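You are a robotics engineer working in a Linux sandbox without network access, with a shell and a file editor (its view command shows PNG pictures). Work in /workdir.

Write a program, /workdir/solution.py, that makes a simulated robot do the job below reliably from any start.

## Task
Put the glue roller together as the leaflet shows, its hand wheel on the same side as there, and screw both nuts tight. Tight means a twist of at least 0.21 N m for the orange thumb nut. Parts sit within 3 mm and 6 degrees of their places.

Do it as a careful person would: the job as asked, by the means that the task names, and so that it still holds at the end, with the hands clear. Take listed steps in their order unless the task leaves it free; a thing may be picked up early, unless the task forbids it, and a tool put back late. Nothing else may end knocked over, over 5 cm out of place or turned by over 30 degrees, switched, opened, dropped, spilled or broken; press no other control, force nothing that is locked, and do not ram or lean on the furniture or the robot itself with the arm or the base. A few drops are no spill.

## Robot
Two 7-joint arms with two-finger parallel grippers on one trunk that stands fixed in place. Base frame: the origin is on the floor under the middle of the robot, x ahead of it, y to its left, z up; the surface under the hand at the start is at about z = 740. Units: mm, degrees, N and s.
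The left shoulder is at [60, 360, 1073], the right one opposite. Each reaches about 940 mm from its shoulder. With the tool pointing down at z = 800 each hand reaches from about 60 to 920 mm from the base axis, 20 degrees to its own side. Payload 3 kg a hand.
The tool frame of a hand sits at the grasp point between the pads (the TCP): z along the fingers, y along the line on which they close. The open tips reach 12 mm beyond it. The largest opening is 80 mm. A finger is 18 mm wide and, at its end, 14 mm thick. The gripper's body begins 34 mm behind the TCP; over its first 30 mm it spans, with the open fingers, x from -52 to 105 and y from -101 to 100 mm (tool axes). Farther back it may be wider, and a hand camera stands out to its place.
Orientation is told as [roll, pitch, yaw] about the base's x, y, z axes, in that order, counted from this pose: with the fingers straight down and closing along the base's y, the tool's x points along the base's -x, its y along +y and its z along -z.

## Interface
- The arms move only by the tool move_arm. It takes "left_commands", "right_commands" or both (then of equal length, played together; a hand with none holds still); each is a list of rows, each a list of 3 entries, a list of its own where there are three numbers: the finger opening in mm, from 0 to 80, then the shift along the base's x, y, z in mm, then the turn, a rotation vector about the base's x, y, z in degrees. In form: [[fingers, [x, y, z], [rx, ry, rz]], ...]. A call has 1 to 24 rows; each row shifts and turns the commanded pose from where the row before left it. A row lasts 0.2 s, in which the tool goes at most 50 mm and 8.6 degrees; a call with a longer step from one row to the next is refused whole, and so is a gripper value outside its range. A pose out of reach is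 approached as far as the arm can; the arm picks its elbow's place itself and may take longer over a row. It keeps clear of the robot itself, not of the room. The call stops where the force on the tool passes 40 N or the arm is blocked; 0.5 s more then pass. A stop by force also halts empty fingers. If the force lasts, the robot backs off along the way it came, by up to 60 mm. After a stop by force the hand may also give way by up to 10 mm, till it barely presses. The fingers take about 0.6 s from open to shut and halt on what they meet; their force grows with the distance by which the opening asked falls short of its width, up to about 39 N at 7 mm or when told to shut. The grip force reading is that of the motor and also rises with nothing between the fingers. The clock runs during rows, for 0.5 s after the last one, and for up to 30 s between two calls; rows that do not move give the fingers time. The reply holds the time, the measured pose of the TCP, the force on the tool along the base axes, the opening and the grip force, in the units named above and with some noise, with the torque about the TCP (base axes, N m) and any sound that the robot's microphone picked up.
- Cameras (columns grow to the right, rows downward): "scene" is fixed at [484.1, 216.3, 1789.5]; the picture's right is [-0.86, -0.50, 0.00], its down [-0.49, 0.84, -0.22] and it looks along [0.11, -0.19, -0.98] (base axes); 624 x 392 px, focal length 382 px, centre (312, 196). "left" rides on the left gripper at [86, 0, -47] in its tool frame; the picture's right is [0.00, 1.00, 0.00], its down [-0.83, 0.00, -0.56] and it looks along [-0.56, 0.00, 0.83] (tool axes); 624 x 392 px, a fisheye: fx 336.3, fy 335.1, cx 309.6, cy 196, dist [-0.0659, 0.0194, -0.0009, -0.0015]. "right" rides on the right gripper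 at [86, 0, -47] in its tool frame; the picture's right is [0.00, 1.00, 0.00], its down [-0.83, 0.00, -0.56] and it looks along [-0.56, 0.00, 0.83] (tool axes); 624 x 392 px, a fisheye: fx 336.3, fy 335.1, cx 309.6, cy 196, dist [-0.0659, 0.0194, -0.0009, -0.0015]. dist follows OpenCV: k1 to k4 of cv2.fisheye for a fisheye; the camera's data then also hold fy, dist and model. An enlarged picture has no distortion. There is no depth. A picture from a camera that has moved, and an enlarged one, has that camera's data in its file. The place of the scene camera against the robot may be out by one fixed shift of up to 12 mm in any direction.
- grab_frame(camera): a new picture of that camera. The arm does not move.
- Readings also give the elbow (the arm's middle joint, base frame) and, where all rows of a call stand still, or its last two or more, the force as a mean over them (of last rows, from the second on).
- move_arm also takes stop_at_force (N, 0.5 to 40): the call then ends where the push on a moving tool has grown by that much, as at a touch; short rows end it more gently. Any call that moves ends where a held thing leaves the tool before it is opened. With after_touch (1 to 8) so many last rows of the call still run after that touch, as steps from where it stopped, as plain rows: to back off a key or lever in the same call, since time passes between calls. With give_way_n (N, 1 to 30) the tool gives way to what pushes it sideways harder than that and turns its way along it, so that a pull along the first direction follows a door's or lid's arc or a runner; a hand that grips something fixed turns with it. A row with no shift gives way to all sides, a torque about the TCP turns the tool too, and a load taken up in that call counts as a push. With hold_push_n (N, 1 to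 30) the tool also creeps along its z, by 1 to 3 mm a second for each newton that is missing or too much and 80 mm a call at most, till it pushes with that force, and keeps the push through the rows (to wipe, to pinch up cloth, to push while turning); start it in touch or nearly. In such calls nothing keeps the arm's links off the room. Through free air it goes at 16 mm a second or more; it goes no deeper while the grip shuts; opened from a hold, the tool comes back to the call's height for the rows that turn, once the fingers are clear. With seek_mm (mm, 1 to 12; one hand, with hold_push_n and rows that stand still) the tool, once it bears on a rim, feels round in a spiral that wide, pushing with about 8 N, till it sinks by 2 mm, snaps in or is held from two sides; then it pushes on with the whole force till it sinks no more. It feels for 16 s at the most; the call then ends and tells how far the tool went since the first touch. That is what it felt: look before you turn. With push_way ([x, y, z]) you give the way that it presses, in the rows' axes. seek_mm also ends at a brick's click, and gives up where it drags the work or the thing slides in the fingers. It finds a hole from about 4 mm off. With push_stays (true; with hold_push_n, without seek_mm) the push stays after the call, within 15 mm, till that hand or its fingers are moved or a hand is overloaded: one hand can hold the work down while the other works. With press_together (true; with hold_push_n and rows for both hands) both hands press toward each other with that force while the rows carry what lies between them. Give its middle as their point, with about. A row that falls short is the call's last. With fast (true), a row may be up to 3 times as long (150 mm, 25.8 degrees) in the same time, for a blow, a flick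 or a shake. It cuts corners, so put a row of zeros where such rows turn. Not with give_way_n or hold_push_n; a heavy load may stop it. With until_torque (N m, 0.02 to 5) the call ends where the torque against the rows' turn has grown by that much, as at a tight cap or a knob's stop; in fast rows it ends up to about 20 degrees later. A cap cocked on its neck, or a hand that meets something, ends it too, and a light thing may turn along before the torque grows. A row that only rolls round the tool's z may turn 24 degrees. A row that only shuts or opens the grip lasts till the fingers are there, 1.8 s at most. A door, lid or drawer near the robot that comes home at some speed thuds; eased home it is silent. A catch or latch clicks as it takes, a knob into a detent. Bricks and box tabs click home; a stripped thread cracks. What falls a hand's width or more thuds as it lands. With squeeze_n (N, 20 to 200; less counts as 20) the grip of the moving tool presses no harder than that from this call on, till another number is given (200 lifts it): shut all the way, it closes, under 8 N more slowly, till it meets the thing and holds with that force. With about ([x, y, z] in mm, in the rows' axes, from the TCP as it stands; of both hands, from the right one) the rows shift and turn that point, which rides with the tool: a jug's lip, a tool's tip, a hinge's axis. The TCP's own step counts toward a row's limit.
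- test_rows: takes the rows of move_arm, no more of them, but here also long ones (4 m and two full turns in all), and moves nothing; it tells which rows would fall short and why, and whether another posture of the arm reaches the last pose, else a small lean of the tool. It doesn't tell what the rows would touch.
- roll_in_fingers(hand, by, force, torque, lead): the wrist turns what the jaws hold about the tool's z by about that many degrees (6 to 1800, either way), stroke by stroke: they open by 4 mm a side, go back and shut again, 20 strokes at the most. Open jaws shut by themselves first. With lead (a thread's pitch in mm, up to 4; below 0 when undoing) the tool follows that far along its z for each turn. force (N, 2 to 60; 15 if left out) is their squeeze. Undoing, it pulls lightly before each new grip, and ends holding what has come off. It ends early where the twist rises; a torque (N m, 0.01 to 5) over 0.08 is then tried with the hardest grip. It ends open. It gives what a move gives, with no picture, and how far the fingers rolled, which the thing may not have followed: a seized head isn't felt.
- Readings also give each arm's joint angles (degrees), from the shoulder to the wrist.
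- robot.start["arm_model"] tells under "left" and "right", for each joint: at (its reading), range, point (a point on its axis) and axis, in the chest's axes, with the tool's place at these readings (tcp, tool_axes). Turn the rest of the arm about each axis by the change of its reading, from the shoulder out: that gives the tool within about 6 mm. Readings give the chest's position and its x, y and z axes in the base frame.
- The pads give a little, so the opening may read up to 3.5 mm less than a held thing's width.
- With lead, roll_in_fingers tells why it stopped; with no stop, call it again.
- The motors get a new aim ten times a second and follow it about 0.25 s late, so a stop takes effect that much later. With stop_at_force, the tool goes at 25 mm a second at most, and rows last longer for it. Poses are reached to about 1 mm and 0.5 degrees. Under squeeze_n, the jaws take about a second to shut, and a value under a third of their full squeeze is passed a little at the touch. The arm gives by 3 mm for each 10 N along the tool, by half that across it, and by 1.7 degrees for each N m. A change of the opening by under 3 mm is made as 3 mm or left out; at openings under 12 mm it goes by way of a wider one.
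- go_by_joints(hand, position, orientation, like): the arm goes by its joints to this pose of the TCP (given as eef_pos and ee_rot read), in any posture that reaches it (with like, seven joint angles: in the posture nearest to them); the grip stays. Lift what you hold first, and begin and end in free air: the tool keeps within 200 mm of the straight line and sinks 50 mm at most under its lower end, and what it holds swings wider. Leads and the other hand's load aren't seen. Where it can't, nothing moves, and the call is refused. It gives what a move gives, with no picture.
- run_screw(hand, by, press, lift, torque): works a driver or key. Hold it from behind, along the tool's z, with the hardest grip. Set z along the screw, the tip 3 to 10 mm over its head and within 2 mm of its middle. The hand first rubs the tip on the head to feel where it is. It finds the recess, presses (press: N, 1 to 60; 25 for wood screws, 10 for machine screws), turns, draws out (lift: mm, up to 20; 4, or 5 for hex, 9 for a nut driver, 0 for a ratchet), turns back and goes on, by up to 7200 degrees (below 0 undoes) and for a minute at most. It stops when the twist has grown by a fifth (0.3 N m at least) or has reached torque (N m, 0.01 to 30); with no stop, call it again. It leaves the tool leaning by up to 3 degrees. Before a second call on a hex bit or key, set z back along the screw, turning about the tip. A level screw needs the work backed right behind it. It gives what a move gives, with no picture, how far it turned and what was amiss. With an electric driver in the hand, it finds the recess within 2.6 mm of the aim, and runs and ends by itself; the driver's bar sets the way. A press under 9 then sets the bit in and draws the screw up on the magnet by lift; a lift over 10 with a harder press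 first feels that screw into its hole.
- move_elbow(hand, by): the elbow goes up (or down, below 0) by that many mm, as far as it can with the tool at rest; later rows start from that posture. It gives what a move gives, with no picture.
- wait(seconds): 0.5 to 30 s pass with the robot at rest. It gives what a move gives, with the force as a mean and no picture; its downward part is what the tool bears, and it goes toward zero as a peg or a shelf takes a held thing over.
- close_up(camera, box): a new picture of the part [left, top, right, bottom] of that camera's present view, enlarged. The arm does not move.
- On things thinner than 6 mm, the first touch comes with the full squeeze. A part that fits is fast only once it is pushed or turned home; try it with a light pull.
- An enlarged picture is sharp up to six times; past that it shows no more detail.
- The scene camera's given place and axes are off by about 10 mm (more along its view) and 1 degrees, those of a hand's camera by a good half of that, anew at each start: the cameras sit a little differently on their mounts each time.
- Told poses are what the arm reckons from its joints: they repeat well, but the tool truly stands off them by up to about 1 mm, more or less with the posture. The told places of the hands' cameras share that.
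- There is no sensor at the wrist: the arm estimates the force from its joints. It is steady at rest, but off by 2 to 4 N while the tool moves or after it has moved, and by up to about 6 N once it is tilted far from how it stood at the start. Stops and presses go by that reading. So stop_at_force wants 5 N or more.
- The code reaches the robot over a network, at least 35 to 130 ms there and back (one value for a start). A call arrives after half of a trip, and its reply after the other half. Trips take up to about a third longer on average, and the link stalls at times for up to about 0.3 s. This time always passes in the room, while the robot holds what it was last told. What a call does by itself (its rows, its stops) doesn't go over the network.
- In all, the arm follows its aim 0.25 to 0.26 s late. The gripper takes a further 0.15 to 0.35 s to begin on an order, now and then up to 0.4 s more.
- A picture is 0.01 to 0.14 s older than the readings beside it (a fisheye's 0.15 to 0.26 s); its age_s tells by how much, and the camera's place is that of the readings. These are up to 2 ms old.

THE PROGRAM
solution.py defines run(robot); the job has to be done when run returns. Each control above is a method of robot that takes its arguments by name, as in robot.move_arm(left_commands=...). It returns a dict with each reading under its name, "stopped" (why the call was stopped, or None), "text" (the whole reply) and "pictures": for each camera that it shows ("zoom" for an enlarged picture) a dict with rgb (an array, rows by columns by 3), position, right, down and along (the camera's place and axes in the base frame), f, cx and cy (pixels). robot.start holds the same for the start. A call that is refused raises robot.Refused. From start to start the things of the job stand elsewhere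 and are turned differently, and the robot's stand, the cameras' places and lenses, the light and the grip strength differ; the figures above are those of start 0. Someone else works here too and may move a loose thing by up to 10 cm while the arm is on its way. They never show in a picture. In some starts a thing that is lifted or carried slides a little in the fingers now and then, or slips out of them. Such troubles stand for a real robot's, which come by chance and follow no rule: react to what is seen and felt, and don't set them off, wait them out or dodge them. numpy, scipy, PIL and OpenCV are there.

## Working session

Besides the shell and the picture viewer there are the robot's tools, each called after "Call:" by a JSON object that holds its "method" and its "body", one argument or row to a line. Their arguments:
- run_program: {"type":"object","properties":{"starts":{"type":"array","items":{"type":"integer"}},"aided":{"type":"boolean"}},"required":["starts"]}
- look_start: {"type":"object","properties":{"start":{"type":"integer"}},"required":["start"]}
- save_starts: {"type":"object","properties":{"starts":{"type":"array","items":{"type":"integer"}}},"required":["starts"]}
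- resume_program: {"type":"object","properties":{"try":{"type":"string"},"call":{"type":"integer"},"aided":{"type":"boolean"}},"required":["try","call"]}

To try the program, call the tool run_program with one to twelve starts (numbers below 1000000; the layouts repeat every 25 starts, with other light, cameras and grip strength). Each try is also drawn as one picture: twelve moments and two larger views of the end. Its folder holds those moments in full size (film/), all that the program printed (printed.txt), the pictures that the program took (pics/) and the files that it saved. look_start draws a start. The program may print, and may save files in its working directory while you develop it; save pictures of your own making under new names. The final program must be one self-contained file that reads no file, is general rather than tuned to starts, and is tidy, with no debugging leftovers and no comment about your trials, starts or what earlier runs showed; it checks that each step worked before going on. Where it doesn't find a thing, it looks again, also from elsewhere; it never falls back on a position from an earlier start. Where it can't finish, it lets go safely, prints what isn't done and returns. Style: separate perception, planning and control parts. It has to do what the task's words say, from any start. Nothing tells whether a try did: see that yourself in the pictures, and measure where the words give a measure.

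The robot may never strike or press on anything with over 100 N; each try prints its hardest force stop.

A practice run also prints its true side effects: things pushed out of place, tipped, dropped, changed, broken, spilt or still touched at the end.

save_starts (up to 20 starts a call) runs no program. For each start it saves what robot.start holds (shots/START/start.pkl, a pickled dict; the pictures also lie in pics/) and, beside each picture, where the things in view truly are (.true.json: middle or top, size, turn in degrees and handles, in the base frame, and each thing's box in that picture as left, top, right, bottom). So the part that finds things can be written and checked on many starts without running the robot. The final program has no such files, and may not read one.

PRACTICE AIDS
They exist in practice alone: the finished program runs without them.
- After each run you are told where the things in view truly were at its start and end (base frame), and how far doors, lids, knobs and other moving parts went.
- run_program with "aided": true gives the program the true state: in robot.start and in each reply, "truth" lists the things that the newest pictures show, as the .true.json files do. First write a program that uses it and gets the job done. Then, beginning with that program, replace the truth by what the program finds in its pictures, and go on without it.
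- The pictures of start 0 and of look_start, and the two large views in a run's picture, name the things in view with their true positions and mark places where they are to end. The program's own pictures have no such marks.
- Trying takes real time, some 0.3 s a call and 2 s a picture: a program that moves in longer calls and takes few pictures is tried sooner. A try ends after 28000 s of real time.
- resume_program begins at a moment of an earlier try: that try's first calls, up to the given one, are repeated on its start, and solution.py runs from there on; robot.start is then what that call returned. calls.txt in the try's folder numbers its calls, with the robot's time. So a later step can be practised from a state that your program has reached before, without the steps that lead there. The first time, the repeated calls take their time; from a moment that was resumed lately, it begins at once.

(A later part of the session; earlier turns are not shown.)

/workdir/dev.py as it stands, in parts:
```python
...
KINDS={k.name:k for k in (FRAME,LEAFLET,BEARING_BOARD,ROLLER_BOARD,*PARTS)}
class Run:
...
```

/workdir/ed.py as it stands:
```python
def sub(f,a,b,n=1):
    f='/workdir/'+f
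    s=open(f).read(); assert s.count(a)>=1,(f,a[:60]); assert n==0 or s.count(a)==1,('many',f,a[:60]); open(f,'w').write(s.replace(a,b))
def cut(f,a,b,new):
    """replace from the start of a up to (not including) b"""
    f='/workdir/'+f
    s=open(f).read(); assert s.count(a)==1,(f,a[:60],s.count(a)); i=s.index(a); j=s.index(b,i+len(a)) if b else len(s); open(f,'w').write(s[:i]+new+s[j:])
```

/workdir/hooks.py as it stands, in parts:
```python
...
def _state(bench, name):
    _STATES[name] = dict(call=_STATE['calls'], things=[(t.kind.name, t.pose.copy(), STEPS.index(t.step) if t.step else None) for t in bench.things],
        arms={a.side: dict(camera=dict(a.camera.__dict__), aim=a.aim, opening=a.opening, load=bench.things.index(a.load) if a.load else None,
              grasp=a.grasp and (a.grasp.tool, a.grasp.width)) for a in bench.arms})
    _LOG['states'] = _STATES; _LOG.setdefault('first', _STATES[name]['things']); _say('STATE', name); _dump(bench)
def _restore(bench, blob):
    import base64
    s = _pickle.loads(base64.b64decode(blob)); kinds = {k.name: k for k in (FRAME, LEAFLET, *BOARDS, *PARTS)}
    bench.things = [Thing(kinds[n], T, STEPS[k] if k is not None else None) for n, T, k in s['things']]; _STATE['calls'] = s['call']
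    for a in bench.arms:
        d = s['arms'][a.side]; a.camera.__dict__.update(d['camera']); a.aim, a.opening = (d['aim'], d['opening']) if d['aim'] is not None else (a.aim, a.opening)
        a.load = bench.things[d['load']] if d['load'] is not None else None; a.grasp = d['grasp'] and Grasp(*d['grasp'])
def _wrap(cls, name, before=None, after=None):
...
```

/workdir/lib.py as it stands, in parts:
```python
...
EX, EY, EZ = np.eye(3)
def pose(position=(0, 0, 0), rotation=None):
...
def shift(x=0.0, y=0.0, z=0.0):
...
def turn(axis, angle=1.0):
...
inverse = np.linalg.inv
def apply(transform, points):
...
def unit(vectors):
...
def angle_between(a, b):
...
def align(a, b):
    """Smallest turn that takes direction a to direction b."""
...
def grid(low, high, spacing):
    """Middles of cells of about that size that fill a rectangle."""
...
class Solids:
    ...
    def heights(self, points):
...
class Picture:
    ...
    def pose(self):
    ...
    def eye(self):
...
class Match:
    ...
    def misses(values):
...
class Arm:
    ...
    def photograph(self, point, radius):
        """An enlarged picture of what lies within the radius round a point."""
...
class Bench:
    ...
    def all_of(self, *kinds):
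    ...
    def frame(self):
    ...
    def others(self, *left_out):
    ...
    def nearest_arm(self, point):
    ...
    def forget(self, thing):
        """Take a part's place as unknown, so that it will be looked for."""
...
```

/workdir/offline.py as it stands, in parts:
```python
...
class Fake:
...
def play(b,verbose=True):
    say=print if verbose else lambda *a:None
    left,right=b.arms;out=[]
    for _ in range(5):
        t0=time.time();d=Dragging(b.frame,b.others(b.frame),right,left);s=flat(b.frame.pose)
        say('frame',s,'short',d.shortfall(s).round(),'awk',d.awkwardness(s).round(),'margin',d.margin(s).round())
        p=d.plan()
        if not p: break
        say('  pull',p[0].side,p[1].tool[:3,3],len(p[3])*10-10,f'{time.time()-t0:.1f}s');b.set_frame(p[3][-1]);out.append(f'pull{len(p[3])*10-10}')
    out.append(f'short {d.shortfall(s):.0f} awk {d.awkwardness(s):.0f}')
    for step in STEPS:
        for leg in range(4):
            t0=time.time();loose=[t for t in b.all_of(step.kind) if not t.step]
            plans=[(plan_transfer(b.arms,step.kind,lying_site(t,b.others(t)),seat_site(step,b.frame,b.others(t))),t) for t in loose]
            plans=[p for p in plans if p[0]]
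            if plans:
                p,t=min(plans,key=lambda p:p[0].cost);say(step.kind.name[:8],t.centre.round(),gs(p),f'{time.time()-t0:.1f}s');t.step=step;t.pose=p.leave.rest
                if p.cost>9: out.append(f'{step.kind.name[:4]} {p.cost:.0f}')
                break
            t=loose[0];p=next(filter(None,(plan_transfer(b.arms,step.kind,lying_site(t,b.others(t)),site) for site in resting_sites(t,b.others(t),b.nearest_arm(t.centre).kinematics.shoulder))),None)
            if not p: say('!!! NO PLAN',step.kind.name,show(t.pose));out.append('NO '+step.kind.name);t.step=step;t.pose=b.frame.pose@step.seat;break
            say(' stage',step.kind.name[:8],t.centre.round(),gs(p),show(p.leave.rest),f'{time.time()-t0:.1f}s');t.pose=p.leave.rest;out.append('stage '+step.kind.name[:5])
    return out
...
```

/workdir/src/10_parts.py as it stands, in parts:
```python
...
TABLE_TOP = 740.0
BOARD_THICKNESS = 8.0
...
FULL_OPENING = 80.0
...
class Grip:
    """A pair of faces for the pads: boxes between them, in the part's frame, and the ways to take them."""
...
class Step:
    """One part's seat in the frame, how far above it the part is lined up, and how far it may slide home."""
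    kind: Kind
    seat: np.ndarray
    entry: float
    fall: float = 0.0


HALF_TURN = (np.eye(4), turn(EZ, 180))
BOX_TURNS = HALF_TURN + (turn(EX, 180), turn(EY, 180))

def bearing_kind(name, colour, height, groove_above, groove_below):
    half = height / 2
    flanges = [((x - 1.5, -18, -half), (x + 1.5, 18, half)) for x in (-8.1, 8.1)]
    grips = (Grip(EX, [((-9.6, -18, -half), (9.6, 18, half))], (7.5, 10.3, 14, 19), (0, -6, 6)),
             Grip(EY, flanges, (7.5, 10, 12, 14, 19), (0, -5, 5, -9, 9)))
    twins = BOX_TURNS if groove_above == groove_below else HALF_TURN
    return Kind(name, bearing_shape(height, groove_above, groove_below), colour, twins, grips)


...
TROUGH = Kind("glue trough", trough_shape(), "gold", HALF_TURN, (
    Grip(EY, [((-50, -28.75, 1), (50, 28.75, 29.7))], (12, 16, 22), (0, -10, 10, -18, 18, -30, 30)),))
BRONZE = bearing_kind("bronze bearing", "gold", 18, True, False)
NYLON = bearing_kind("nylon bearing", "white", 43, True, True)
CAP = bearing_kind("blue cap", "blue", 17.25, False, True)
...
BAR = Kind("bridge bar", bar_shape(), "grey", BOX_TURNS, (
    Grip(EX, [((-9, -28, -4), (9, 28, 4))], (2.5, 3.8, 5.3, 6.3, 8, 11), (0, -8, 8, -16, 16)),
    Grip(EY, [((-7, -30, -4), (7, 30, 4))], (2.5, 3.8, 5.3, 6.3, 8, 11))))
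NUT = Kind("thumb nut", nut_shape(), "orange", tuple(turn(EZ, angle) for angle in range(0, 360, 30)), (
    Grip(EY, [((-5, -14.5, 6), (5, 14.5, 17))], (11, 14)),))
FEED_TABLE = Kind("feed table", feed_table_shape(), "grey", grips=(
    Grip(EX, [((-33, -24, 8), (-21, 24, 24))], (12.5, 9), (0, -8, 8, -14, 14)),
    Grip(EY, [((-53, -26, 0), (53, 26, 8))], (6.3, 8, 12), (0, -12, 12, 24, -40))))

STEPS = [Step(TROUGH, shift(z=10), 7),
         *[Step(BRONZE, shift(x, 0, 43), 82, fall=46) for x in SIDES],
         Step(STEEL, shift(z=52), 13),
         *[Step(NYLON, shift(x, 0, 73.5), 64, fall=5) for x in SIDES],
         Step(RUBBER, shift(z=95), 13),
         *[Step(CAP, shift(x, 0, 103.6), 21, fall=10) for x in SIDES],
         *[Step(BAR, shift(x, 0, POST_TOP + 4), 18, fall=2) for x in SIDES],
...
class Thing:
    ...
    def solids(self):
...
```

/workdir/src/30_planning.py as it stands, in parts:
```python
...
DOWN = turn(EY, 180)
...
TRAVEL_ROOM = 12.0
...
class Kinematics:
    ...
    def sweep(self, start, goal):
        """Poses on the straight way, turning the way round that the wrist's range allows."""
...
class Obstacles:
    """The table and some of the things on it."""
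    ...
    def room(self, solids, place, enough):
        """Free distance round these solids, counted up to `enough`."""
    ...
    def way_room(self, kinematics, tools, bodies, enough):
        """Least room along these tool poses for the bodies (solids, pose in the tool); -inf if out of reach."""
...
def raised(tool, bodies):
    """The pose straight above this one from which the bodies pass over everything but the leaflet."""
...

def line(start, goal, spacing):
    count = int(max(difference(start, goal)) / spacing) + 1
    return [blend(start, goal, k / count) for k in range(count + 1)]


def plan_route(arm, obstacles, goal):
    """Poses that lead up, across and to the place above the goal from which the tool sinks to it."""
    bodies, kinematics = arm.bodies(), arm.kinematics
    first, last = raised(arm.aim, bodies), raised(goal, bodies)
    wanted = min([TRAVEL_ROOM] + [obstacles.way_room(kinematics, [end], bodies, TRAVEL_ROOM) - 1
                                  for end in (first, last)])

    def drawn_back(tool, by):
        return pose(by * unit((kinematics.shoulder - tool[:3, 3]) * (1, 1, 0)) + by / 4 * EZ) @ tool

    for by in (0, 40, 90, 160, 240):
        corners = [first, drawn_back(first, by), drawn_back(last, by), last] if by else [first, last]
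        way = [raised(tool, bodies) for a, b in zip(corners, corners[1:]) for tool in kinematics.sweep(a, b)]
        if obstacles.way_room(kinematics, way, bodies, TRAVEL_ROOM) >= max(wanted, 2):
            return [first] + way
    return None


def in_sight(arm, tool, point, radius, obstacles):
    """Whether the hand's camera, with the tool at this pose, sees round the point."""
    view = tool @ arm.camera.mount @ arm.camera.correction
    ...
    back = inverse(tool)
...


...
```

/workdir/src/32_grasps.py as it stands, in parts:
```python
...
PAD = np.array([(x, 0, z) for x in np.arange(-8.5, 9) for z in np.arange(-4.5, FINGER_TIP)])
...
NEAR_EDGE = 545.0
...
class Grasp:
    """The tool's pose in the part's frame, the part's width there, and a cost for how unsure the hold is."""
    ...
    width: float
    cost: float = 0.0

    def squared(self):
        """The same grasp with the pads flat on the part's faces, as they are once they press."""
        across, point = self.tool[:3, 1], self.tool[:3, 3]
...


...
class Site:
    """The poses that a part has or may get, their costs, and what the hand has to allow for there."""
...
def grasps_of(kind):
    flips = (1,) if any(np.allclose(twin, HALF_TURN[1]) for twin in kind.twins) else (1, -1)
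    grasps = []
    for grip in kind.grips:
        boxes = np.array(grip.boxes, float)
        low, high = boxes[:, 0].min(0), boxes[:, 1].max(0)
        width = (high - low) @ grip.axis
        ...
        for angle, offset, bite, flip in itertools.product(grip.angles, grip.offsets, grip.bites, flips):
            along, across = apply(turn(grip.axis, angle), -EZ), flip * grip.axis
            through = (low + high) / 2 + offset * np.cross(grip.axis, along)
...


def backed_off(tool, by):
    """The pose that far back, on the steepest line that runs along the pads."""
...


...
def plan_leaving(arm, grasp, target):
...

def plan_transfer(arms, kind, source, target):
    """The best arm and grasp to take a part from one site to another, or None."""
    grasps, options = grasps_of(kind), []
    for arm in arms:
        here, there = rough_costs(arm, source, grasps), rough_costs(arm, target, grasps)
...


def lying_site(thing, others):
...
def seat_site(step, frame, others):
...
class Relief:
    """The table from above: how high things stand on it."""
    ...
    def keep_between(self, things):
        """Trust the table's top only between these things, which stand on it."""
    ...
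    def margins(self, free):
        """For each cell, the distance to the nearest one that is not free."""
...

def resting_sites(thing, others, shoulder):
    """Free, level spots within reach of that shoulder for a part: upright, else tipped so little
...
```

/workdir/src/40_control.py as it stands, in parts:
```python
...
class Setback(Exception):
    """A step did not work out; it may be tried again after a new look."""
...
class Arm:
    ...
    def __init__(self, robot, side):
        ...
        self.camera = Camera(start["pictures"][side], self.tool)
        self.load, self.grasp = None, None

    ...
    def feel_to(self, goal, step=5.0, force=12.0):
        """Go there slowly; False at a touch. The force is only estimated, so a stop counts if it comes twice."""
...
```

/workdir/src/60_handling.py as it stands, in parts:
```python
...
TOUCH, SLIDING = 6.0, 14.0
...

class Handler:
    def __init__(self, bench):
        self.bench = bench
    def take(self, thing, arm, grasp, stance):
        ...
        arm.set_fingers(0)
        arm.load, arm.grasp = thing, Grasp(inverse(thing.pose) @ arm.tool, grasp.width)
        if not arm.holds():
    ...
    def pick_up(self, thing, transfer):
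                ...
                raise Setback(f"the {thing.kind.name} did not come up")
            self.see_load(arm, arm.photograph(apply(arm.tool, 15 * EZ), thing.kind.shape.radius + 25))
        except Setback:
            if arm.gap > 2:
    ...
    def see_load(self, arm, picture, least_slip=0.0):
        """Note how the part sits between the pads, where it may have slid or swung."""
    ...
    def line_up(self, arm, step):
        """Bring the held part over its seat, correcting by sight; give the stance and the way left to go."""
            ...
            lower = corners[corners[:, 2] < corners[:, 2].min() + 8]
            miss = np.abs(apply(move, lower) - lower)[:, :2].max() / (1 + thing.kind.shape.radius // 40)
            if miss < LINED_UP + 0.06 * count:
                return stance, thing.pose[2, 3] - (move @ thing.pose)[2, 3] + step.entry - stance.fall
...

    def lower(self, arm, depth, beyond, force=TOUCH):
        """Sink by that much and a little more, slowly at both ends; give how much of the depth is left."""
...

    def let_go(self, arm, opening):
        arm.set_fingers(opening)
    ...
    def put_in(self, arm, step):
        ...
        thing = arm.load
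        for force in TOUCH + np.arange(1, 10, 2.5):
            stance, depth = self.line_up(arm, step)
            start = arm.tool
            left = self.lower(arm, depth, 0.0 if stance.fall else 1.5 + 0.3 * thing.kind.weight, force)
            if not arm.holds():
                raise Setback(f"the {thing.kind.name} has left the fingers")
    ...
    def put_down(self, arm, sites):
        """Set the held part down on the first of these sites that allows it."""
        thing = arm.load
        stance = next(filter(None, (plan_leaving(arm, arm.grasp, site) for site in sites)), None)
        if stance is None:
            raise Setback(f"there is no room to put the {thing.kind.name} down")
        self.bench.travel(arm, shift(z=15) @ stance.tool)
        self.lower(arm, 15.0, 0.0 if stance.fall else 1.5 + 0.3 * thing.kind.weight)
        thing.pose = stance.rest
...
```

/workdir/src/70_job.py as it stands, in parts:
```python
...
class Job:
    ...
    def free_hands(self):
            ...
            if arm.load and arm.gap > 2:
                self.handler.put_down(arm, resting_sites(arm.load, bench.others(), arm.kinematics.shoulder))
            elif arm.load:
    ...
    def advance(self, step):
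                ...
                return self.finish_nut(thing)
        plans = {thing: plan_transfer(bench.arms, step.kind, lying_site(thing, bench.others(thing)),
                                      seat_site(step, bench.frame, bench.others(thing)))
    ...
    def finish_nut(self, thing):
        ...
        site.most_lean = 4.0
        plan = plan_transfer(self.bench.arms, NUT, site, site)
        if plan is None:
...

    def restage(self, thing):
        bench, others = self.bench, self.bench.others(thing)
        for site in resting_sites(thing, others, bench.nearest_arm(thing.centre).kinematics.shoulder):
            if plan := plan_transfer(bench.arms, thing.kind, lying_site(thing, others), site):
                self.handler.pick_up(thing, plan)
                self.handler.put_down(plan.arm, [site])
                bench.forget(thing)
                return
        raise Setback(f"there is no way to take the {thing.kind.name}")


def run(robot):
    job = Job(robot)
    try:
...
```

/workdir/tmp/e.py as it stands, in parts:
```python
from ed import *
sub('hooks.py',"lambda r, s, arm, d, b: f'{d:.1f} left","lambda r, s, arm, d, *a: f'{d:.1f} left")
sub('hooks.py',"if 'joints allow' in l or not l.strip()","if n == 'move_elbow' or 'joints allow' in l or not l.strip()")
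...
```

```bash
cd /workdir && cat > tmp/e1.py <<'E'
from ed import *
cut('src/30_planning.py','    def drawn_back(tool, by):','def in_sight','''    def drawn_back(tool, by, levelled):
        place = tool[:3, 3] + by * unit((kinematics.shoulder - tool[:3, 3]) * (1, 1, 0)) + by / 4 * EZ
        return pose(place, (align(tool[:3, 2], -EZ) @ tool if levelled else tool)[:3, :3])

    for detour in itertools.product((0, 40, 90, 160, 240), (False, True)):
        corners = [first, *(drawn_back(end, *detour) for end in (first, last) if any(detour)), last]
        way = [raised(tool, bodies) for a, b in zip(corners, corners[1:]) for tool in kinematics.sweep(a, b)]
        if obstacles.way_room(kinematics, way, bodies, TRAVEL_ROOM) >= max(wanted, 2):
            return [first] + way
    return None


''')
cut('src/30_planning.py','def line(start, goal','def plan_route','')
cut('src/32_grasps.py','def resting_sites',None,'''def free_spots(radius, others, shoulder):
    """A few level places with room for that radius, within reach of that shoulder, and the cost of each."""
    relief = Relief(others)
    relief.keep_between([other for other in others if other.kind.stands])
    spots = np.array([(*spot, TABLE_TOP) for spot in grid((NEAR_EDGE, -500), (860, 500), 12)])
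    cells, costs = relief.cells(spots), np.full(len(spots), np.inf)
    for level in (0, BOARD_THICKNESS):
        spare = relief.margins(np.abs(relief.heights - level) < 0.5)[cells] - 0.8 * radius
        spots[spare > 0, 2], costs[spare > 0] = TABLE_TOP + level, 8 / spare[spare > 0]
    for height, wanted in ((12, 45), (60, 110)):
        costs += 3 * np.maximum(1 - (relief.margins(relief.heights < height)[cells] - radius) / wanted, 0)
    costs += np.maximum(np.linalg.norm(spots[:, :2] - shoulder[:2], axis=1) - 720, 0) / 12
    chosen = []
    for k in np.argsort(costs)[:np.isfinite(costs).sum()]:
        if len(chosen) < 6 and all(np.linalg.norm(spots[k] - spots[other]) > 55 for other in chosen):
            chosen.append(k)
    return [(spots[k], costs[k]) for k in chosen]


def ways_to_rest(kind):
    """Groups of turns, best first: upright, tipped so little that the part rights itself, and on a side."""
    size = kind.shape.solids.high - kind.shape.solids.low
    tips = 0.5 * np.degrees(np.arctan2(size[:2], size[2])).clip(0, 55)
    rocking = [turn(axis, side * tip) for axis, tip in zip((EY, EX), tips) for side in (-1, 1)]
    sides = [align(up, EZ) for up in (EX, -EX, EY, -EY) if np.abs(up) @ size < 61]
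    return [[np.eye(4)]] + [rocking, sides] * (not kind.rolls)


def resting_sites(kind, groups, others, shoulder, falls=(0.0, 3.0)):
    """For each group of turns, the free places where a part may be put down like that."""
    shape, obstacles = kind.shape, Obstacles(others)
    spots = free_spots(min(shape.radius, 62), others, shoulder)
    for turns in groups:
        poses, costs = [], []
        for (spot, cost), tilt, yaw in itertools.product(spots, turns, range(0, 360, 30)):
            place = turn(EZ, yaw) @ pose(rotation=tilt[:3, :3]) @ pose(-shape.centre)
            place = pose(spot - EZ * apply(place, shape.solids.corners)[:, 2].min()) @ place
            if not kind.rolls or obstacles.room(shape.solids, shift(z=8) @ place, 8) > 7:
                poses.append(place)
                costs.append(cost)
        if poses:
            yield Site(np.array(poses), obstacles, (10, 6), np.array(costs), falls)


def refuges(arm, others):
    """Sites for getting rid of a held part, best first; a roller goes back to where it lay."""
    kind, shoulder = arm.load.kind, arm.kinematics.shoulder
    origin = [Site(arm.origin @ np.array(kind.twins), Obstacles(others), (10, 6), falls=(0.0, 3.0))]
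    yield from origin * kind.rolls
    yield from resting_sites(kind, ways_to_rest(kind), others, shoulder)
    yield from origin
    yield from resting_sites(kind, [[DOWN @ inverse(arm.grasp.tool)]], others, shoulder, (0.0, 4.0, 8.0, 16.0))
''')
sub('src/70_job.py','resting_sites(arm.load, bench.others(), arm.kinematics.shoulder))','refuges(arm, bench.others()))')
sub('src/70_job.py','''        for site in resting_sites(thing, others, bench.nearest_arm(thing.centre).kinematics.shoulder):''','''        shoulder = bench.nearest_arm(thing.centre).kinematics.shoulder
        for site in resting_sites(thing.kind, ways_to_rest(thing.kind), others, shoulder):''')
sub('src/40_control.py','self.load, self.grasp = None, None','self.load, self.grasp, self.origin = None, None, None')
sub('src/60_handling.py','''        arm.load, arm.grasp = thing, Grasp(''','''        arm.load, arm.origin, arm.grasp = thing, thing.pose, Grasp(''')
sub('src/60_handling.py','''        stance = next(filter(None, (plan_leaving(arm, arm.grasp, site) for site in sites)), None)
        if stance is None:
            raise Setback(f"there is no room to put the {thing.kind.name} down")
''','''        for site in sites:
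            stance = plan_leaving(arm, arm.grasp, site)
            if stance and plan_route(arm, site.obstacles, shift(z=15) @ stance.tool):
                break
        else:
            raise Setback(f"there is no room to put the {thing.kind.name} down")
''')
# grips across the third axis
sub('src/10_parts.py','''             Grip(EY, flanges, (7.5, 10, 12, 14, 19), (0, -5, 5, -9, 9)))''','''             Grip(EY, flanges, (7.5, 10, 12, 14, 19), (0, -5, 5, -9, 9)),
             Grip(EZ, [((-6, y - 3, -half), (6, y + 3, half)) for y in (-9, 9)], (10, 14), (0, -7, 7), COARSE))''')
sub('src/10_parts.py','''HALF_TURN = (np.eye(4), turn(EZ, 180))''','''COARSE = tuple(range(0, 360, 15))
HALF_TURN = (np.eye(4), turn(EZ, 180))''')
sub('src/10_parts.py','''(0, -10, 10, -18, 18, -30, 30)),))''','''(0, -10, 10, -18, 18, -30, 30)),
    Grip(EZ, [((-50, y - 2, 0), (50, y + 2, 29.7)) for y in (-26.8, 26.8)], (10, 14), (0, -15, 15), COARSE)))''')
sub('src/10_parts.py','''    Grip(EY, [((-7, -30, -4), (7, 30, 4))], (2.5, 3.8, 5.3, 6.3, 8, 11))))''','''    Grip(EY, [((-7, -30, -4), (7, 30, 4))], (2.5, 3.8, 5.3, 6.3, 8, 11)),
    Grip(EZ, [((-9, -30, -4), (9, 30, 4))], (9, 14), (0, -12, 12), COARSE)))''')
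sub('src/10_parts.py','''    Grip(EY, [((-5, -14.5, 6), (5, 14.5, 17))], (11, 14)),))''','''    Grip(EY, [((-5, -14.5, 6), (5, 14.5, 17))], (11, 14)),
    Grip(EZ, [((-6, -6, 0), (6, 6, 17))], (9, 13), angles=(0,))))''')
sub('src/10_parts.py','''(6.3, 8, 12), (0, -12, 12, 24, -40))))''','''(6.3, 8, 12), (0, -12, 12, 24, -40)),
    Grip(EZ, [((-18, -26, 0), (53, 26, 8))], (12, 18), (0, -16, 16), COARSE)))''')
sub('src/32_grasps.py','''    flips = (1,) if any(np.allclose(twin, HALF_TURN[1]) for twin in kind.twins) else (1, -1)
    grasps = []
    for grip in kind.grips:
''','''    grasps = []
    for grip in kind.grips:
        flips = (1,) if any(apply(twin, grip.axis) @ grip.axis < -0.99 for twin in kind.twins) else (1, -1)
''')
sub('src/32_grasps.py','''            along, across = apply(turn(grip.axis, angle), -EZ), flip * grip.axis''','''            along, across = apply(turn(grip.axis, angle), -EX if grip.axis[2] else -EZ), flip * grip.axis''')
# bias in the slot, and a tighter line-up of long parts
sub('src/10_parts.py','''    """One part's seat in the frame, how far above it the part is lined up, and how far it may slide home."""''','''    """One part's seat in the frame, how far above it the part is lined up, how far it may slide home,
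    and how far along x it keeps aside in its slot to pass a roller's shoulder."""''')
sub('src/10_parts.py','''    fall: float = 0.0


COARSE''','''    fall: float = 0.0
    aside: float = 0.0


COARSE''')
sub('src/10_parts.py','64, fall=5)','64, fall=5, aside=0.5 * np.sign(x))')
sub('src/10_parts.py','21, fall=10)','21, fall=10, aside=0.5 * np.sign(x))')
sub('src/60_handling.py','''            miss = np.abs(apply(move, lower) - lower)[:, :2].max() / (1 + thing.kind.shape.radius // 40)
''','''            misses = (apply(move, lower) - lower) @ bench.frame.pose[:3, :2]
            miss = max(np.abs(misses).max() / (1 + thing.kind.shape.radius // 40), 0.7 * abs(misses[:, 0].mean()))
''')
cut('src/60_handling.py','    def lower(self','    def let_go','''    def lower(self, arm, depth, beyond, force=TOUCH, aside=np.zeros(3)):
        """Sink by that much and a little more, slowly at both ends; give how much of the depth is left."""
        start, level, end = arm.aim, arm.tool[2, 3], depth + beyond
        in_slot = max(force, SLIDING) if depth > 30 else force
        for until, step, limit in ((min(end, 7), 1.0, force), (depth - 3, 4.0, in_slot), (end, 1.0, in_slot)):
            goal = pose(aside * (until > 7) - until * EZ) @ start
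            if goal[2, 3] < arm.aim[2, 3] - 0.2 and not arm.feel_to(goal, step, limit):
                break
        return depth - (level - arm.tool[2, 3])

''')
sub('src/60_handling.py','''        for force in TOUCH + np.arange(1, 10, 2.5):
            stance, depth = self.line_up(arm, step)
            start = arm.tool
            left = self.lower(arm, depth, 0.0 if stance.fall else 1.5 + 0.3 * thing.kind.weight, force)
''','''        for count in range(4):
            stance, depth = self.line_up(arm, step)
            start, aside = arm.tool, (1 + count / 2) * step.aside * self.bench.frame.pose[:3, 0]
            left = self.lower(arm, depth, press_on(thing, stance), TOUCH + 1 + 2.5 * count, aside)
''')
sub('src/60_handling.py','self.lower(arm, 15.0, 0.0 if stance.fall else 1.5 + 0.3 * thing.kind.weight)','self.lower(arm, 15.0, press_on(thing, stance))')
sub('src/60_handling.py','''class Handler:
''','''def press_on(thing, stance):
    """How far past its place a part is lowered, so that the place bears it before the fingers open."""
    return 0.0 if stance.fall else 1.5 + 0.3 * thing.kind.weight


class Handler:
''')
sub('offline.py',"resting_sites(t,b.others(t),b.nearest_arm(t.centre).kinematics.shoulder)","resting_sites(t.kind,ways_to_rest(t.kind),b.others(t),b.nearest_arm(t.centre).kinematics.shoulder)")
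sub('hooks.py',"grasp=a.grasp and (a.grasp.tool, a.grasp.width))","grasp=a.grasp and (a.grasp.tool, a.grasp.width), origin=a.origin)")
sub('hooks.py',"a.grasp = d['grasp'] and Grasp(*d['grasp'])","a.grasp = d['grasp'] and Grasp(*d['grasp']); a.origin = d.get('origin')")
E
./py tmp/e1.py && python3 build.py lib && cat > drops.py <<'E'
"""drops.py RUN.. : offline planning for parts dropped in random poses"""
from offline import *
import collections
def stable(kind):
    S=kind.shape.solids;h=ConvexHull(S.corners);com=kind.shape.inner.mean(0) if kind is not FEED_TABLE else np.array([-2.9,0,5.3])
    if kind in (BRONZE,NYLON,CAP,BAR): com=kind.shape.centre
    if kind is NUT: com=np.array([0,0,10.3])
    if kind is TROUGH: com=np.array([0,0,9])
    out={}
    for eq in np.unique(h.equations.round(3),axis=0):
        n=eq[:3];d=S.corners@n+eq[3];P=S.corners[np.abs(d)<0.12];R=align(n,-EZ);Q=apply(R,P)[:,:2];c=apply(R,com)[:2]
        if len(Q)<3: continue
        m=cv2.pointPolygonTest(cv2.convexHull(Q.astype(np.float32)),tuple(map(float,c)),True)
        if m>(0.8 if kind is NUT else 2.5):
            key=max(tuple(np.round(t[:3,:3]@n*3)) for t in kind.twins) if kind is not NUT else round(n[2]*3)
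            out.setdefault(key,R)
    return list(out.values())
def solve(b,t,step):
    log=[]
    for leg in range(6):
        p=plan_transfer(b.arms,step.kind,lying_site(t,b.others(t)),seat_site(step,b.frame,b.others(t)))
        if p: return True,log
        p=next(filter(None,(plan_transfer(b.arms,step.kind,lying_site(t,b.others(t)),site) for site in resting_sites(t.kind,ways_to_rest(t.kind),b.others(t),b.nearest_arm(t.centre).kinematics.shoulder))),None)
        if not p: return False,log
        T=p.leave.rest;ang=angle_between(T[:3,2],EZ)
        if ang<40: T=pose(apply(T,t.kind.shape.centre))@align(T[:3,2],EZ)@pose(-apply(T,t.kind.shape.centre))@T
        elif t.kind is NUT and 0: pass
        T=shift(z=apply(p.leave.rest,t.solids.corners)[:,2].min()-apply(T,t.solids.corners)[:,2].min())@T
        t.pose=T;log.append(round(ang))
    return False,log
if __name__=='__main__':
    rng=np.random.default_rng(int(sys.argv[1]));res=collections.defaultdict(list)
    only=[int(a) for a in sys.argv[3:]]
    print({k.name:len(grasps_of(k)) for k in KINDS.values() if k.grips})
    for run in ('027_start0','027_start2','027_start4'):
        r=Run(run)
        for k in only or (0,2,3,5,6,8,10,12,13):
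            step=STEPS[k];kind=step.kind
            st=r.log['states'][f'step{k-1}' if k else 'dragged']
            for R in ([np.eye(4)] if kind.rolls else stable(kind)):
              for rep in range(int(sys.argv[2])):
                b=Bench(Fake(r.start));b.things=[Thing(KINDS[n],T,STEPS[j] if j is not None else None) for n,T,j in st['things']]
                t=[t for t in b.all_of(kind) if not t.step][0];a=t.centre;O=Obstacles(b.others(t));rel=Relief(b.others(t))
                for _ in range(300):
                    s=rng.random();xy=(a*s+(1-s)*b.frame.centre)[:2]+rng.normal(0,35,2)
                    T=turn(EZ,rng.random()*360)@R@pose(-kind.shape.centre);lev=rel.heights[rel.cells(xy[None])][0]
                    if not 0<=lev<11: continue
                    T=shift(*xy,TABLE_TOP+lev-apply(T,kind.shape.solids.corners)[:,2].min())@T
                    if O.room(kind.shape.solids,shift(z=1)@T,1)>0.8: break
                else: continue
                t.pose=T;t0=time.time();ok,log=solve(b,t,step)
                res[kind.name,tuple((R[2,:3]).round(1)+0)].append((('ok' if ok else 'NO')+str(len(log))+(f'@{apply(inverse(b.frame.pose),t.centre)[:2].round().astype(int)}' if not ok else ''))+(f't{time.time()-t0:.0f}' if time.time()-t0>15 else ''))
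    for k,v in res.items(): print(k[0],np.array(k[1]),' '.join(v))
E
time ./py drops.py 1 2
```

```text
{'frame': 60, 'glue trough': 796, 'bronze bearing': 1466, 'steel roller': 66, 'nylon bearing': 1422, 'rubber roller': 40, 'blue cap': 1458, 'bridge bar': 1201, 'thumb nut': 76, 'feed table': 1253}
glue trough [1. 0. 0.] ok1 ok1 ok1 ok1 ok1 ok1
glue trough [0. 1. 0.] NO6@[202 -94] NO6@[202 -94] NO6@[213 -85] NO6@[213 -85] NO6@[  15 -259] NO6@[  15 -259]
glue trough [0. 0. 1.] ok0 ok0 ok0 ok0 ok0 ok0
glue trough [ 0.  0. -1.] NO0@[213 -58] NO0@[ 313 -118] NO0@[ 304 -103] NO0@[186 -63] NO0@[  10 -196] NO0@[  38 -206]
bronze bearing [1. 0. 0.] ok2 ok1 ok1 ok1 ok1 ok1
bronze bearing [0. 1. 0.] ok0 ok2 ok1 ok1 ok1 ok1
bronze bearing [0. 0. 1.] NO0@[-312   79] ok0 ok0 ok0 ok0 ok0
bronze bearing [ 0.  0. -1.] ok2 NO0@[-122   25] NO0@[-139    6] ok2 ok1 ok1
steel roller [0. 0. 1.] ok0 ok1 ok0 NO0@[ 246 -387] ok0 ok0
nylon bearing [1. 0. 0.] ok1 ok2 ok1 ok1 ok1 NO6@[-59 130]
nylon bearing [0. 1. 0.] ok1 NO0@[-76 -65] ok1 ok1 ok1 ok1
nylon bearing [0. 0. 1.] ok1 ok0 ok0 ok0 ok0 ok0
rubber roller [0. 0. 1.] ok0 ok0 ok0 ok0 ok0 ok0
blue cap [1. 0. 0.] ok1 ok2 ok1 ok1 ok1 ok2
blue cap [0. 1. 0.] ok1 NO0@[-73 -54] ok1 ok1 ok0 ok1
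blue cap [0. 0. 1.] NO0@[-186  -96] ok0 ok0 ok0 ok0 ok0
blue cap [ 0.  0. -1.] NO0@[-70 -64] ok2 ok2 ok2 ok1 ok1
bridge bar [1. 0. 0.] ok1 ok1 ok1 ok1 ok1 ok1
bridge bar [0. 1. 0.] ok1 ok1 ok1 ok1 ok0 ok1
bridge bar [0. 0. 1.] ok0 ok0 ok0 ok0 ok0 ok0
thumb nut [1.  0.3 0. ] ok2 ok2 ok2 NO0@[-80  97] NO0@[63 46] NO0@[ 70 218]
thumb nut [0.6 0.4 0.7] ok1 ok0 ok1 ok0 ok0 NO0@[ 42 206]
thumb nut [0. 0. 1.] ok0 ok0 ok0 ok0 ok0 ok0
thumb nut [ 0.  0. -1.] NO0@[-129   51] NO0@[-357  130] NO0@[-285  110] NO0@[-228  106] NO0@[ -3 102] NO0@[115 185]
feed table [1. 0. 0.] ok1 ok1 ok1 ok1 ok1 ok1
feed table [0. 1. 0.] ok1 ok1 ok1 ok1 ok1 ok1
feed table [0. 0. 1.] ok0 ok0 ok0 ok0 ok0 ok0
feed table [ 0. -1.  0.] ok1 ok2 ok1 ok1 ok1 ok1
feed table [-0.2  0.  -1. ] NO0@[-113  139] NO0@[-116   89] NO0@[-189   40] NO0@[-168   94] NO0@[ 25 156] NO0@[ 84 108]
feed table [-1.  0.  0.] ok1 ok1 ok1 ok1 ok1 ok1
real	4m5.389s
user	3m48.402s
sys	0m13.883s
```

```bash
cd /workdir && for d in runs/02[2-7]_start*; do f=$d/log.txt; [ -s $f ] || f=$d/printed.txt; echo "== $d $(grep -c ' take [a-z]' $f)"; grep -n "Setback" $f | grep -v "no room\|no free\|no way" | cut -c1-120; done; grep -n "left the\|leaves\|left tool\|thud\|no longer" -B1 runs/027_start*/log.txt | cut -c1-220 | head -60
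```

```text
== runs/022_start0 20
104:Setback: the glue trough did not come up.
348:Setback: the bridge bar could not be lined up.
367:Setback: the frame is not where it was.
386:Setback: the frame is not where it was.
405:Setback: the frame is not where it was.
423:Setback: the frame is not where it was.
428:Setback: the frame is not where it was.
437:    raise Setback("too many tries")
438:<run_path>.Setback: too many tries
== runs/022_start1 17
224:Setback: the nylon bearing sticks on its way in.
347:Setback: the frame is not where it was.
366:Setback: the frame is not where it was.
386:Setback: the right arm was stopped on its way: stopped in row 4 (right hand): the held thing left the tool; the comm
394:Setback: the frame is not where it was.
399:Setback: the frame is not where it was.
409:    raise Setback("too many tries")
410:<run_path>.Setback: too many tries
== runs/022_start2 6
123:Setback: the right arm was stopped on its way: stopped in row 6 (right hand): the held thing left the tool; the comm
181:Setback: the nylon bearing is nowhere to be seen.
193:Setback: the nylon bearing is nowhere to be seen.
206:Setback: the nylon bearing is nowhere to be seen.
220:Setback: the nylon bearing is nowhere to be seen.
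233:Setback: the nylon bearing is nowhere to be seen.
247:Setback: the nylon bearing is nowhere to be seen.
260:Setback: the nylon bearing is nowhere to be seen.
275:Setback: the nylon bearing is nowhere to be seen.
291:Setback: the nylon bearing is nowhere to be seen.
304:Setback: the nylon bearing is nowhere to be seen.
310:    raise Setback("too many tries")
311:<run_path>.Setback: too many tries
== runs/022_start3 19
== runs/022_start4 10
62:Setback: the left arm was stopped on its way: out of reach.
81:Setback: the left arm was stopped on its way: out of reach.
100:Setback: the left arm was stopped on its way: out of reach.
118:Setback: the left arm was stopped on its way: out of reach.
137:Setback: the left arm was stopped on its way: out of reach.
155:Setback: the left arm was stopped on its way: out of reach.
174:Setback: the left arm was stopped on its way: out of reach.
193:Setback: the left arm was stopped on its way: out of reach.
211:Setback: the left arm was stopped on its way: out of reach.
229:Setback: the left arm was stopped on its way: out of reach.
235:    raise Setback("too many tries")
236:<run_path>.Setback: too many tries
== runs/022_start5 6
195:Setback: the nylon bearing is nowhere to be seen.
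211:Setback: the nylon bearing is nowhere to be seen.
223:Setback: the nylon bearing is nowhere to be seen.
238:Setback: the nylon bearing is nowhere to be seen.
250:Setback: the nylon bearing is nowhere to be seen.
266:Setback: the nylon bearing is nowhere to be seen.
278:Setback: the nylon bearing is nowhere to be seen.
293:Setback: the nylon bearing is nowhere to be seen.
309:Setback: the nylon bearing is nowhere to be seen.
325:Setback: the nylon bearing is nowhere to be seen.
331:    raise Setback("too many tries")
332:<run_path>.Setback: too many tries
== runs/023_start4 0
== runs/024_start4 0
== runs/025_start4 0
== runs/026_start0 4
== runs/026_start1 3
== runs/026_start2 2
== runs/026_start4 1
== runs/026_start5 2
== runs/026_start6 3
== runs/027_start0 24
89:Setback: the left arm was stopped on its way: stopped in row 17 (left hand): the held thing left the tool; the comman
328:Setback: the bridge bar did not come up.
380:Setback: the right arm was stopped on its way: stopped in row 10 (right hand): the held thing left the tool; the com
457:Setback: the frame is not where it was.
== runs/027_start1 7
145:Setback: the steel roller can't go in as it is held.
== runs/027_start2 20
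162:Setback: the nylon bearing did not come up.
== runs/027_start4 20
57:Setback: the left arm was stopped on its way: stopped in row 7 (left hand): the held thing left the tool; the command
95:Setback: the bronze bearing has left the fingers.
280:Setback: the bridge bar did not come up.
316:Setback: the thumb nut is not in the fingers as it should be.
330:Setback: the thumb nut is not where it was.
== runs/027_start5 8
== runs/027_start6 25
321:Setback: the right arm was stopped on its way: stopped in row 19 (right hand): the held thing left the tool; the com
runs/027_start0/log.txt-87-[248 433s r334] pick_up -> gap 57.2 F[ 1.9  0.9 -0.3] M[-0.1  0.3  0.1] tcp[-2.2 -0.1 25. ] [ 0.  -9.7 -0.2] x[-0.7 -0.7  0. ]
runs/027_start0/log.txt:88:[249 438s r338] STOPPED move_arm stopped in row 17 (left hand): the held thing left the tool; the commanded pose is now the measured one
runs/027_start0/log.txt:89:Setback: the left arm was stopped on its way: stopped in row 17 (left hand): the held thing left the tool; the commanded pose is now the measured one.
--
runs/027_start0/log.txt-324-[722 1250s r984] take -> gap 59.0 F[-0.4  0.   1.3] M[0.1 0.2 0.3] tcp[  5.   -0.1 -12.6]
runs/027_start0/log.txt:325:[724 1253s r987] STOPPED move_arm stopped in row 4 (right hand): the held thing left the tool; the commanded pose is now the measured one
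--
runs/027_start0/log.txt-378-[830 1465s r1153] pick_up -> gap 29.2 F[ 0.3 -0.9  0.9] M[ 0.2  0.2 -0. ] tcp[ 0.4  0.1 18.1] [-0.1  0.1  0. ] x[ 0.  1. -0.]
runs/027_start0/log.txt:379:[831 1468s r1155] STOPPED move_arm stopped in row 10 (right hand): the held thing left the tool; the commanded pose is now the measured one
runs/027_start0/log.txt:380:Setback: the right arm was stopped on its way: stopped in row 10 (right hand): the held thing left the tool; the commanded pose is now the measured one.
--
runs/027_start2/log.txt-160-[362 600s r491] take -> gap 19.0 F[ 1.  -0.1 -0.3] M[-0.1  0.1 -0.2] tcp[ 0.   5.4 14.9]
runs/027_start2/log.txt:161:[364 603s r494] STOPPED move_arm stopped in row 4 (right hand): the held thing left the tool; the commanded pose is now the measured one
--
runs/027_start4/log.txt-55-[166 276s r220] pick_up -> gap 57.3 F[-1.1 -2.9 -1.5] M[ 0.3 -0.   0.1] tcp[-1.8  0.1 25.2] [ 0.1 -9.7  0.1] x[-0.6 -0.8 -0.1]
runs/027_start4/log.txt:56:[167 278s r221] STOPPED move_arm stopped in row 7 (left hand): the held thing left the tool; the commanded pose is now the measured one
runs/027_start4/log.txt:57:Setback: the left arm was stopped on its way: stopped in row 7 (left hand): the held thing left the tool; the commanded pose is now the measured one.
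--
runs/027_start4/log.txt-94-[247 413s r324] take -> gap 18.9 F[ 0.  -3.5  1.2] M[ 0.4  0.2 -0.1] tcp[-0.6  8.6 10.7]
runs/027_start4/log.txt:95:Setback: the bronze bearing has left the fingers.
runs/027_start4/log.txt:96:[253 419s r329] STOPPED move_arm stopped in row 1 (left hand): the held thing left the tool; the commanded pose is now the measured one
--
runs/027_start4/log.txt-278-[587 964s r757] take -> gap 16.6 F[-1.1  0.6  0.9] M[-0.2 -0.3  0.2] tcp[ 0.6 -0.3 12.8]
runs/027_start4/log.txt:279:[589 967s r760] STOPPED move_arm stopped in row 4 (right hand): the held thing left the tool; the commanded pose is now the measured one
--
runs/027_start6/log.txt-319-[716 1235s r965] pick_up -> gap 16.8 F[ 0.3  0.8 -0.7] M[0. 0. 0.] tcp[-0.3  1.2 11.9] [  0.1   0.1 -89.5] x[-0.5 -0.9  0. ]
runs/027_start6/log.txt:320:[717 1239s r969] STOPPED move_arm stopped in row 19 (right hand): the held thing left the tool; the commanded pose is now the measured one
runs/027_start6/log.txt:321:Setback: the right arm was stopped on its way: stopped in row 19 (right hand): the held thing left the tool; the commanded pose is now the measured one.
```

```bash
cd /workdir && cat > tmp/e1.py <<'E'
from ed import *
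cut('src/32_grasps.py','def ways_to_rest','def resting_sites','''def ways_to_rest(kind):
    """Groups of turns, best first: upright, tipped so that the part rights itself, on a side, or nearly so."""
    def tipped(place, share):
        size = np.ptp(apply(place, kind.shape.solids.corners), axis=0)
        tips = share * np.degrees(np.arctan2(size[:2], size[2]))
        return [turn(axis, side * tip) @ place for axis, tip in zip((EY, EX), tips) for side in (-1, 1)]

    level = np.eye(4)
    if kind.rolls:
        return [[level]]
    sides = [align(up, EZ) for up in (EX, -EX, EY, -EY) if np.abs(up) @ kind.shape.solids.high < 31]
    return [[level], tipped(level, 0.45), tipped(level, 0.8), sides,
            [place for side in sides for place in tipped(side, 0.5)]]


''')
sub('src/32_grasps.py','''def backed_off(''','''def rough_grasps(thing):
    """Grasps from any side, to which a small part turns itself: for fishing it out of a tight spot."""
    corners, grasps = apply(thing.pose, thing.solids.corners) - thing.centre, []
    for yaw, lean, bite in itertools.product(range(0, 360, 10), (0, -15, 15, -30, 30, -45, 45), (6, 10, 15)):
        tool = turn(EZ, yaw) @ turn(EY, lean) @ DOWN
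        across, up = corners @ tool[:3, 1], corners[:, 2]
        tips = max(up.max() - bite, up.min() + 1.5) - apply(tool, PAD)[:, 2].min()
        tool[:3, 3] = thing.centre + (across.min() + across.max()) / 2 * tool[:3, 1] + tips * EZ
        if np.ptp(across) < FULL_OPENING - 7:
            grasps.append(Grasp(inverse(thing.pose) @ tool, np.ptp(across), np.ptp(across) / 8 + 15 / bite, True))
    return grasps


def backed_off(''')
sub('src/32_grasps.py','''    cost: float = 0.0

    def squared''','''    cost: float = 0.0
    rough: bool = False

    def squared''')
sub('src/32_grasps.py','''def plan_transfer(arms, kind, source, target):
    """The best arm and grasp to take a part from one site to another, or None."""
    grasps, options = grasps_of(kind), []
    for arm in arms:''','''def plan_transfer(arms, grasps, source, target):
    """The best arm and grasp to take a part from one site to another, or None."""
    options = []
    for arm in arms if grasps else ():''')
sub('src/32_grasps.py','''def refuges(''','''def plan_restaging(arms, thing, others, shoulder):
    """A transfer that turns a part toward upright, else one that brings it to a freer place; and its site."""
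    kind, source = thing.kind, lying_site(thing, others)
    options = [(grasps_of(kind), ways_to_rest(kind) + [[thing.pose]]), (rough_grasps(thing), [[thing.pose]])]
    for grasps, groups in options:
        for site in resting_sites(kind, groups, others, shoulder):
            if transfer := plan_transfer(arms, grasps, source, site):
                return transfer, site
    return None


def refuges(''')
cut('src/70_job.py','    def restage','def run','''    def restage(self, thing):
        bench = self.bench
        shoulder = bench.nearest_arm(thing.centre).kinematics.shoulder
        plan = plan_restaging(bench.arms, thing, bench.others(thing), shoulder)
        if plan is None:
            raise Setback(f"there is no way to take the {thing.kind.name}")
        transfer, site = plan
        self.handler.pick_up(thing, transfer)
        self.handler.put_down(transfer.arm, [site])
        bench.forget(thing)


''')
sub('src/70_job.py','plan_transfer(bench.arms, step.kind, lying','plan_transfer(bench.arms, grasps_of(step.kind), lying')
sub('src/70_job.py','plan_transfer(self.bench.arms, NUT, site, site)','plan_transfer(self.bench.arms, grasps_of(NUT), site, site)')
sub('src/60_handling.py','''        arm.load, arm.origin, arm.grasp = thing, thing.pose, Grasp(inverse(thing.pose) @ arm.tool, grasp.width)
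''','''        arm.load, arm.origin = thing, thing.pose
        arm.grasp = Grasp(inverse(thing.pose) @ arm.tool, max(arm.gap, 8) if grasp.rough else grasp.width)
''')
sub('src/60_handling.py','''            self.see_load(arm, arm.photograph(apply(arm.tool, 15 * EZ), thing.kind.shape.radius + 25))
''','''            if not transfer.grasp.rough:
                self.see_load(arm, arm.photograph(apply(arm.tool, 15 * EZ), thing.kind.shape.radius + 25))
''')
sub('src/10_parts.py','''    Grip(EY, [((-5, -14.5, 6), (5, 14.5, 17))], (11, 14)),''','''    Grip(EY, [((-5, -14.5, 6), (5, 14.5, 17))], (4, 6.5, 9, 11, 14)),''')
sub('offline.py','plan_transfer(b.arms,step.kind,','plan_transfer(b.arms,grasps_of(step.kind),',0)
sub('drops.py','p=plan_transfer(b.arms,step.kind,','p=plan_transfer(b.arms,grasps_of(step.kind),')
cut('drops.py','        p=next(filter','    return False,log\nif __name__','''        p=plan_restaging(b.arms,t,b.others(t),b.nearest_arm(t.centre).kinematics.shoulder)
        if not p: return False,log
        p=p[0];t.pose=topple(t.kind,p.leave.rest);log.append(('r' if p.grasp.rough else '')+f'{angle_between(p.leave.rest[:3,2],EZ):.0f}')
''')
sub('drops.py','''    S=kind.shape.solids;h=ConvexHull(S.corners);com=kind.shape.inner.mean(0) if kind is not FEED_TABLE else np.array([-2.9,0,5.3])
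    if kind in (BRONZE,NYLON,CAP,BAR): com=kind.shape.centre
    if kind is NUT: com=np.array([0,0,10.3])
    if kind is TROUGH: com=np.array([0,0,9])
''','''    S=kind.shape.solids;h=ConvexHull(S.corners);com=COM(kind)
''')
sub('drops.py','def stable','''def COM(kind): return np.array({FEED_TABLE:(-4.6,0,6),NUT:(0,0,10.3),TROUGH:(0,0,9)}.get(kind,kind.shape.centre),float)
def topple(kind,T):
    if kind.rolls: return T
    P=kind.shape.solids.corners-COM(kind);c=apply(T,COM(kind));floor=apply(T,kind.shape.solids.corners)[:,2].min();R=pose(rotation=T[:3,:3])
    for step in (2,0.5,0.1):
      for _ in range(200):
        opts=[R]+[turn((np.cos(a),np.sin(a),0),step)@R for a in np.arange(16)*np.pi/8]
        k=int(np.argmin([-(P@o[2,:3]).min() for o in opts]))
        if k==0: break
        R=opts[k]
    return shift(c[0],c[1],floor-(P@R[2,:3]).min())@R@pose(-COM(kind))
def stable''')
sub('drops.py',"+str(len(log))+","+(str(len(log)) if ok and 'r' not in ''.join(log) else '('+','.join(log)+')')+")
E
./py tmp/e1.py && python3 build.py lib && (./py drops.py 1 2 0 2 3 5 6 > tmp/d1.txt & ./py drops.py 1 2 8 10 12 13 > tmp/d2.txt; wait; cat tmp/d1.txt tmp/d2.txt)
```

```text
{'frame': 60, 'glue trough': 796, 'bronze bearing': 1466, 'steel roller': 66, 'nylon bearing': 1422, 'rubber roller': 40, 'blue cap': 1458, 'bridge bar': 1201, 'thumb nut': 172, 'feed table': 1253}
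glue trough [1. 0. 0.] ok1 ok1 ok1 ok1 ok1 ok1
glue trough [0. 1. 0.] ok1 ok1 ok1 ok1 ok1 ok1
glue trough [0. 0. 1.] ok0 ok0 ok0 ok0 ok0 ok0
glue trough [ 0.  0. -1.] ok1 ok1 ok1 NO(180,180,180,180,180,180)@[213 -85] ok1 ok2
bronze bearing [1. 0. 0.] ok2 ok1 ok1 ok1 ok1 ok1
bronze bearing [0. 1. 0.] ok0 ok2 ok1 ok1 ok1 ok1
bronze bearing [0. 0. 1.] ok(r0) ok0 ok0 ok1 ok0 ok0
bronze bearing [ 0.  0. -1.] ok2 ok2 ok1 ok2 ok1 NO()@[ -5 -55]
steel roller [0. 0. 1.] ok0 ok1 ok0 ok0 ok0 ok1
nylon bearing [1. 0. 0.] ok1 ok2 ok2 ok1 NO()@[-221   19] ok1
nylon bearing [0. 1. 0.] ok1 ok(r90) ok1 ok0 ok1 ok(r90,0)
nylon bearing [0. 0. 1.] ok1 ok0 ok0 ok0 ok0 ok0
rubber roller [0. 0. 1.] ok0 ok0 ok0 ok0 ok0 ok0
{'frame': 60, 'glue trough': 796, 'bronze bearing': 1466, 'steel roller': 66, 'nylon bearing': 1422, 'rubber roller': 40, 'blue cap': 1458, 'bridge bar': 1201, 'thumb nut': 172, 'feed table': 1253}
blue cap [1. 0. 0.] ok1 ok1 ok2 ok1 ok(r90,0) ok1
blue cap [0. 1. 0.] ok1 ok1 ok1 ok1 ok1 ok1
blue cap [0. 0. 1.] NO()@[ 10 -65] ok0 ok0 ok0 ok0 ok0
blue cap [ 0.  0. -1.] ok2 ok2 ok2 ok2 ok1 ok(r180,90,0)
bridge bar [1. 0. 0.] ok1 ok1 ok0 ok1 ok1 ok1
bridge bar [0. 1. 0.] ok1 ok1 ok1 ok1 ok0 ok1
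bridge bar [0. 0. 1.] ok0 ok0 ok0 ok0 ok0 ok0
thumb nut [1.  0.3 0. ] ok2 ok1 ok(r90,27) ok1 ok1 ok1
thumb nut [0.6 0.4 0.7] ok1 ok1 ok0 ok0 ok0 ok(r43)
thumb nut [0. 0. 1.] ok0 ok0 ok0 ok1 ok0 ok0
thumb nut [ 0.  0. -1.] ok2 ok2 ok2 NO()@[-66  49] ok2 ok2
feed table [0. 0. 1.] ok0 ok0 ok0 ok0 ok0 ok0
feed table [-0.2  0.  -1. ] ok1 ok1 ok1 ok1 ok2 ok1
```

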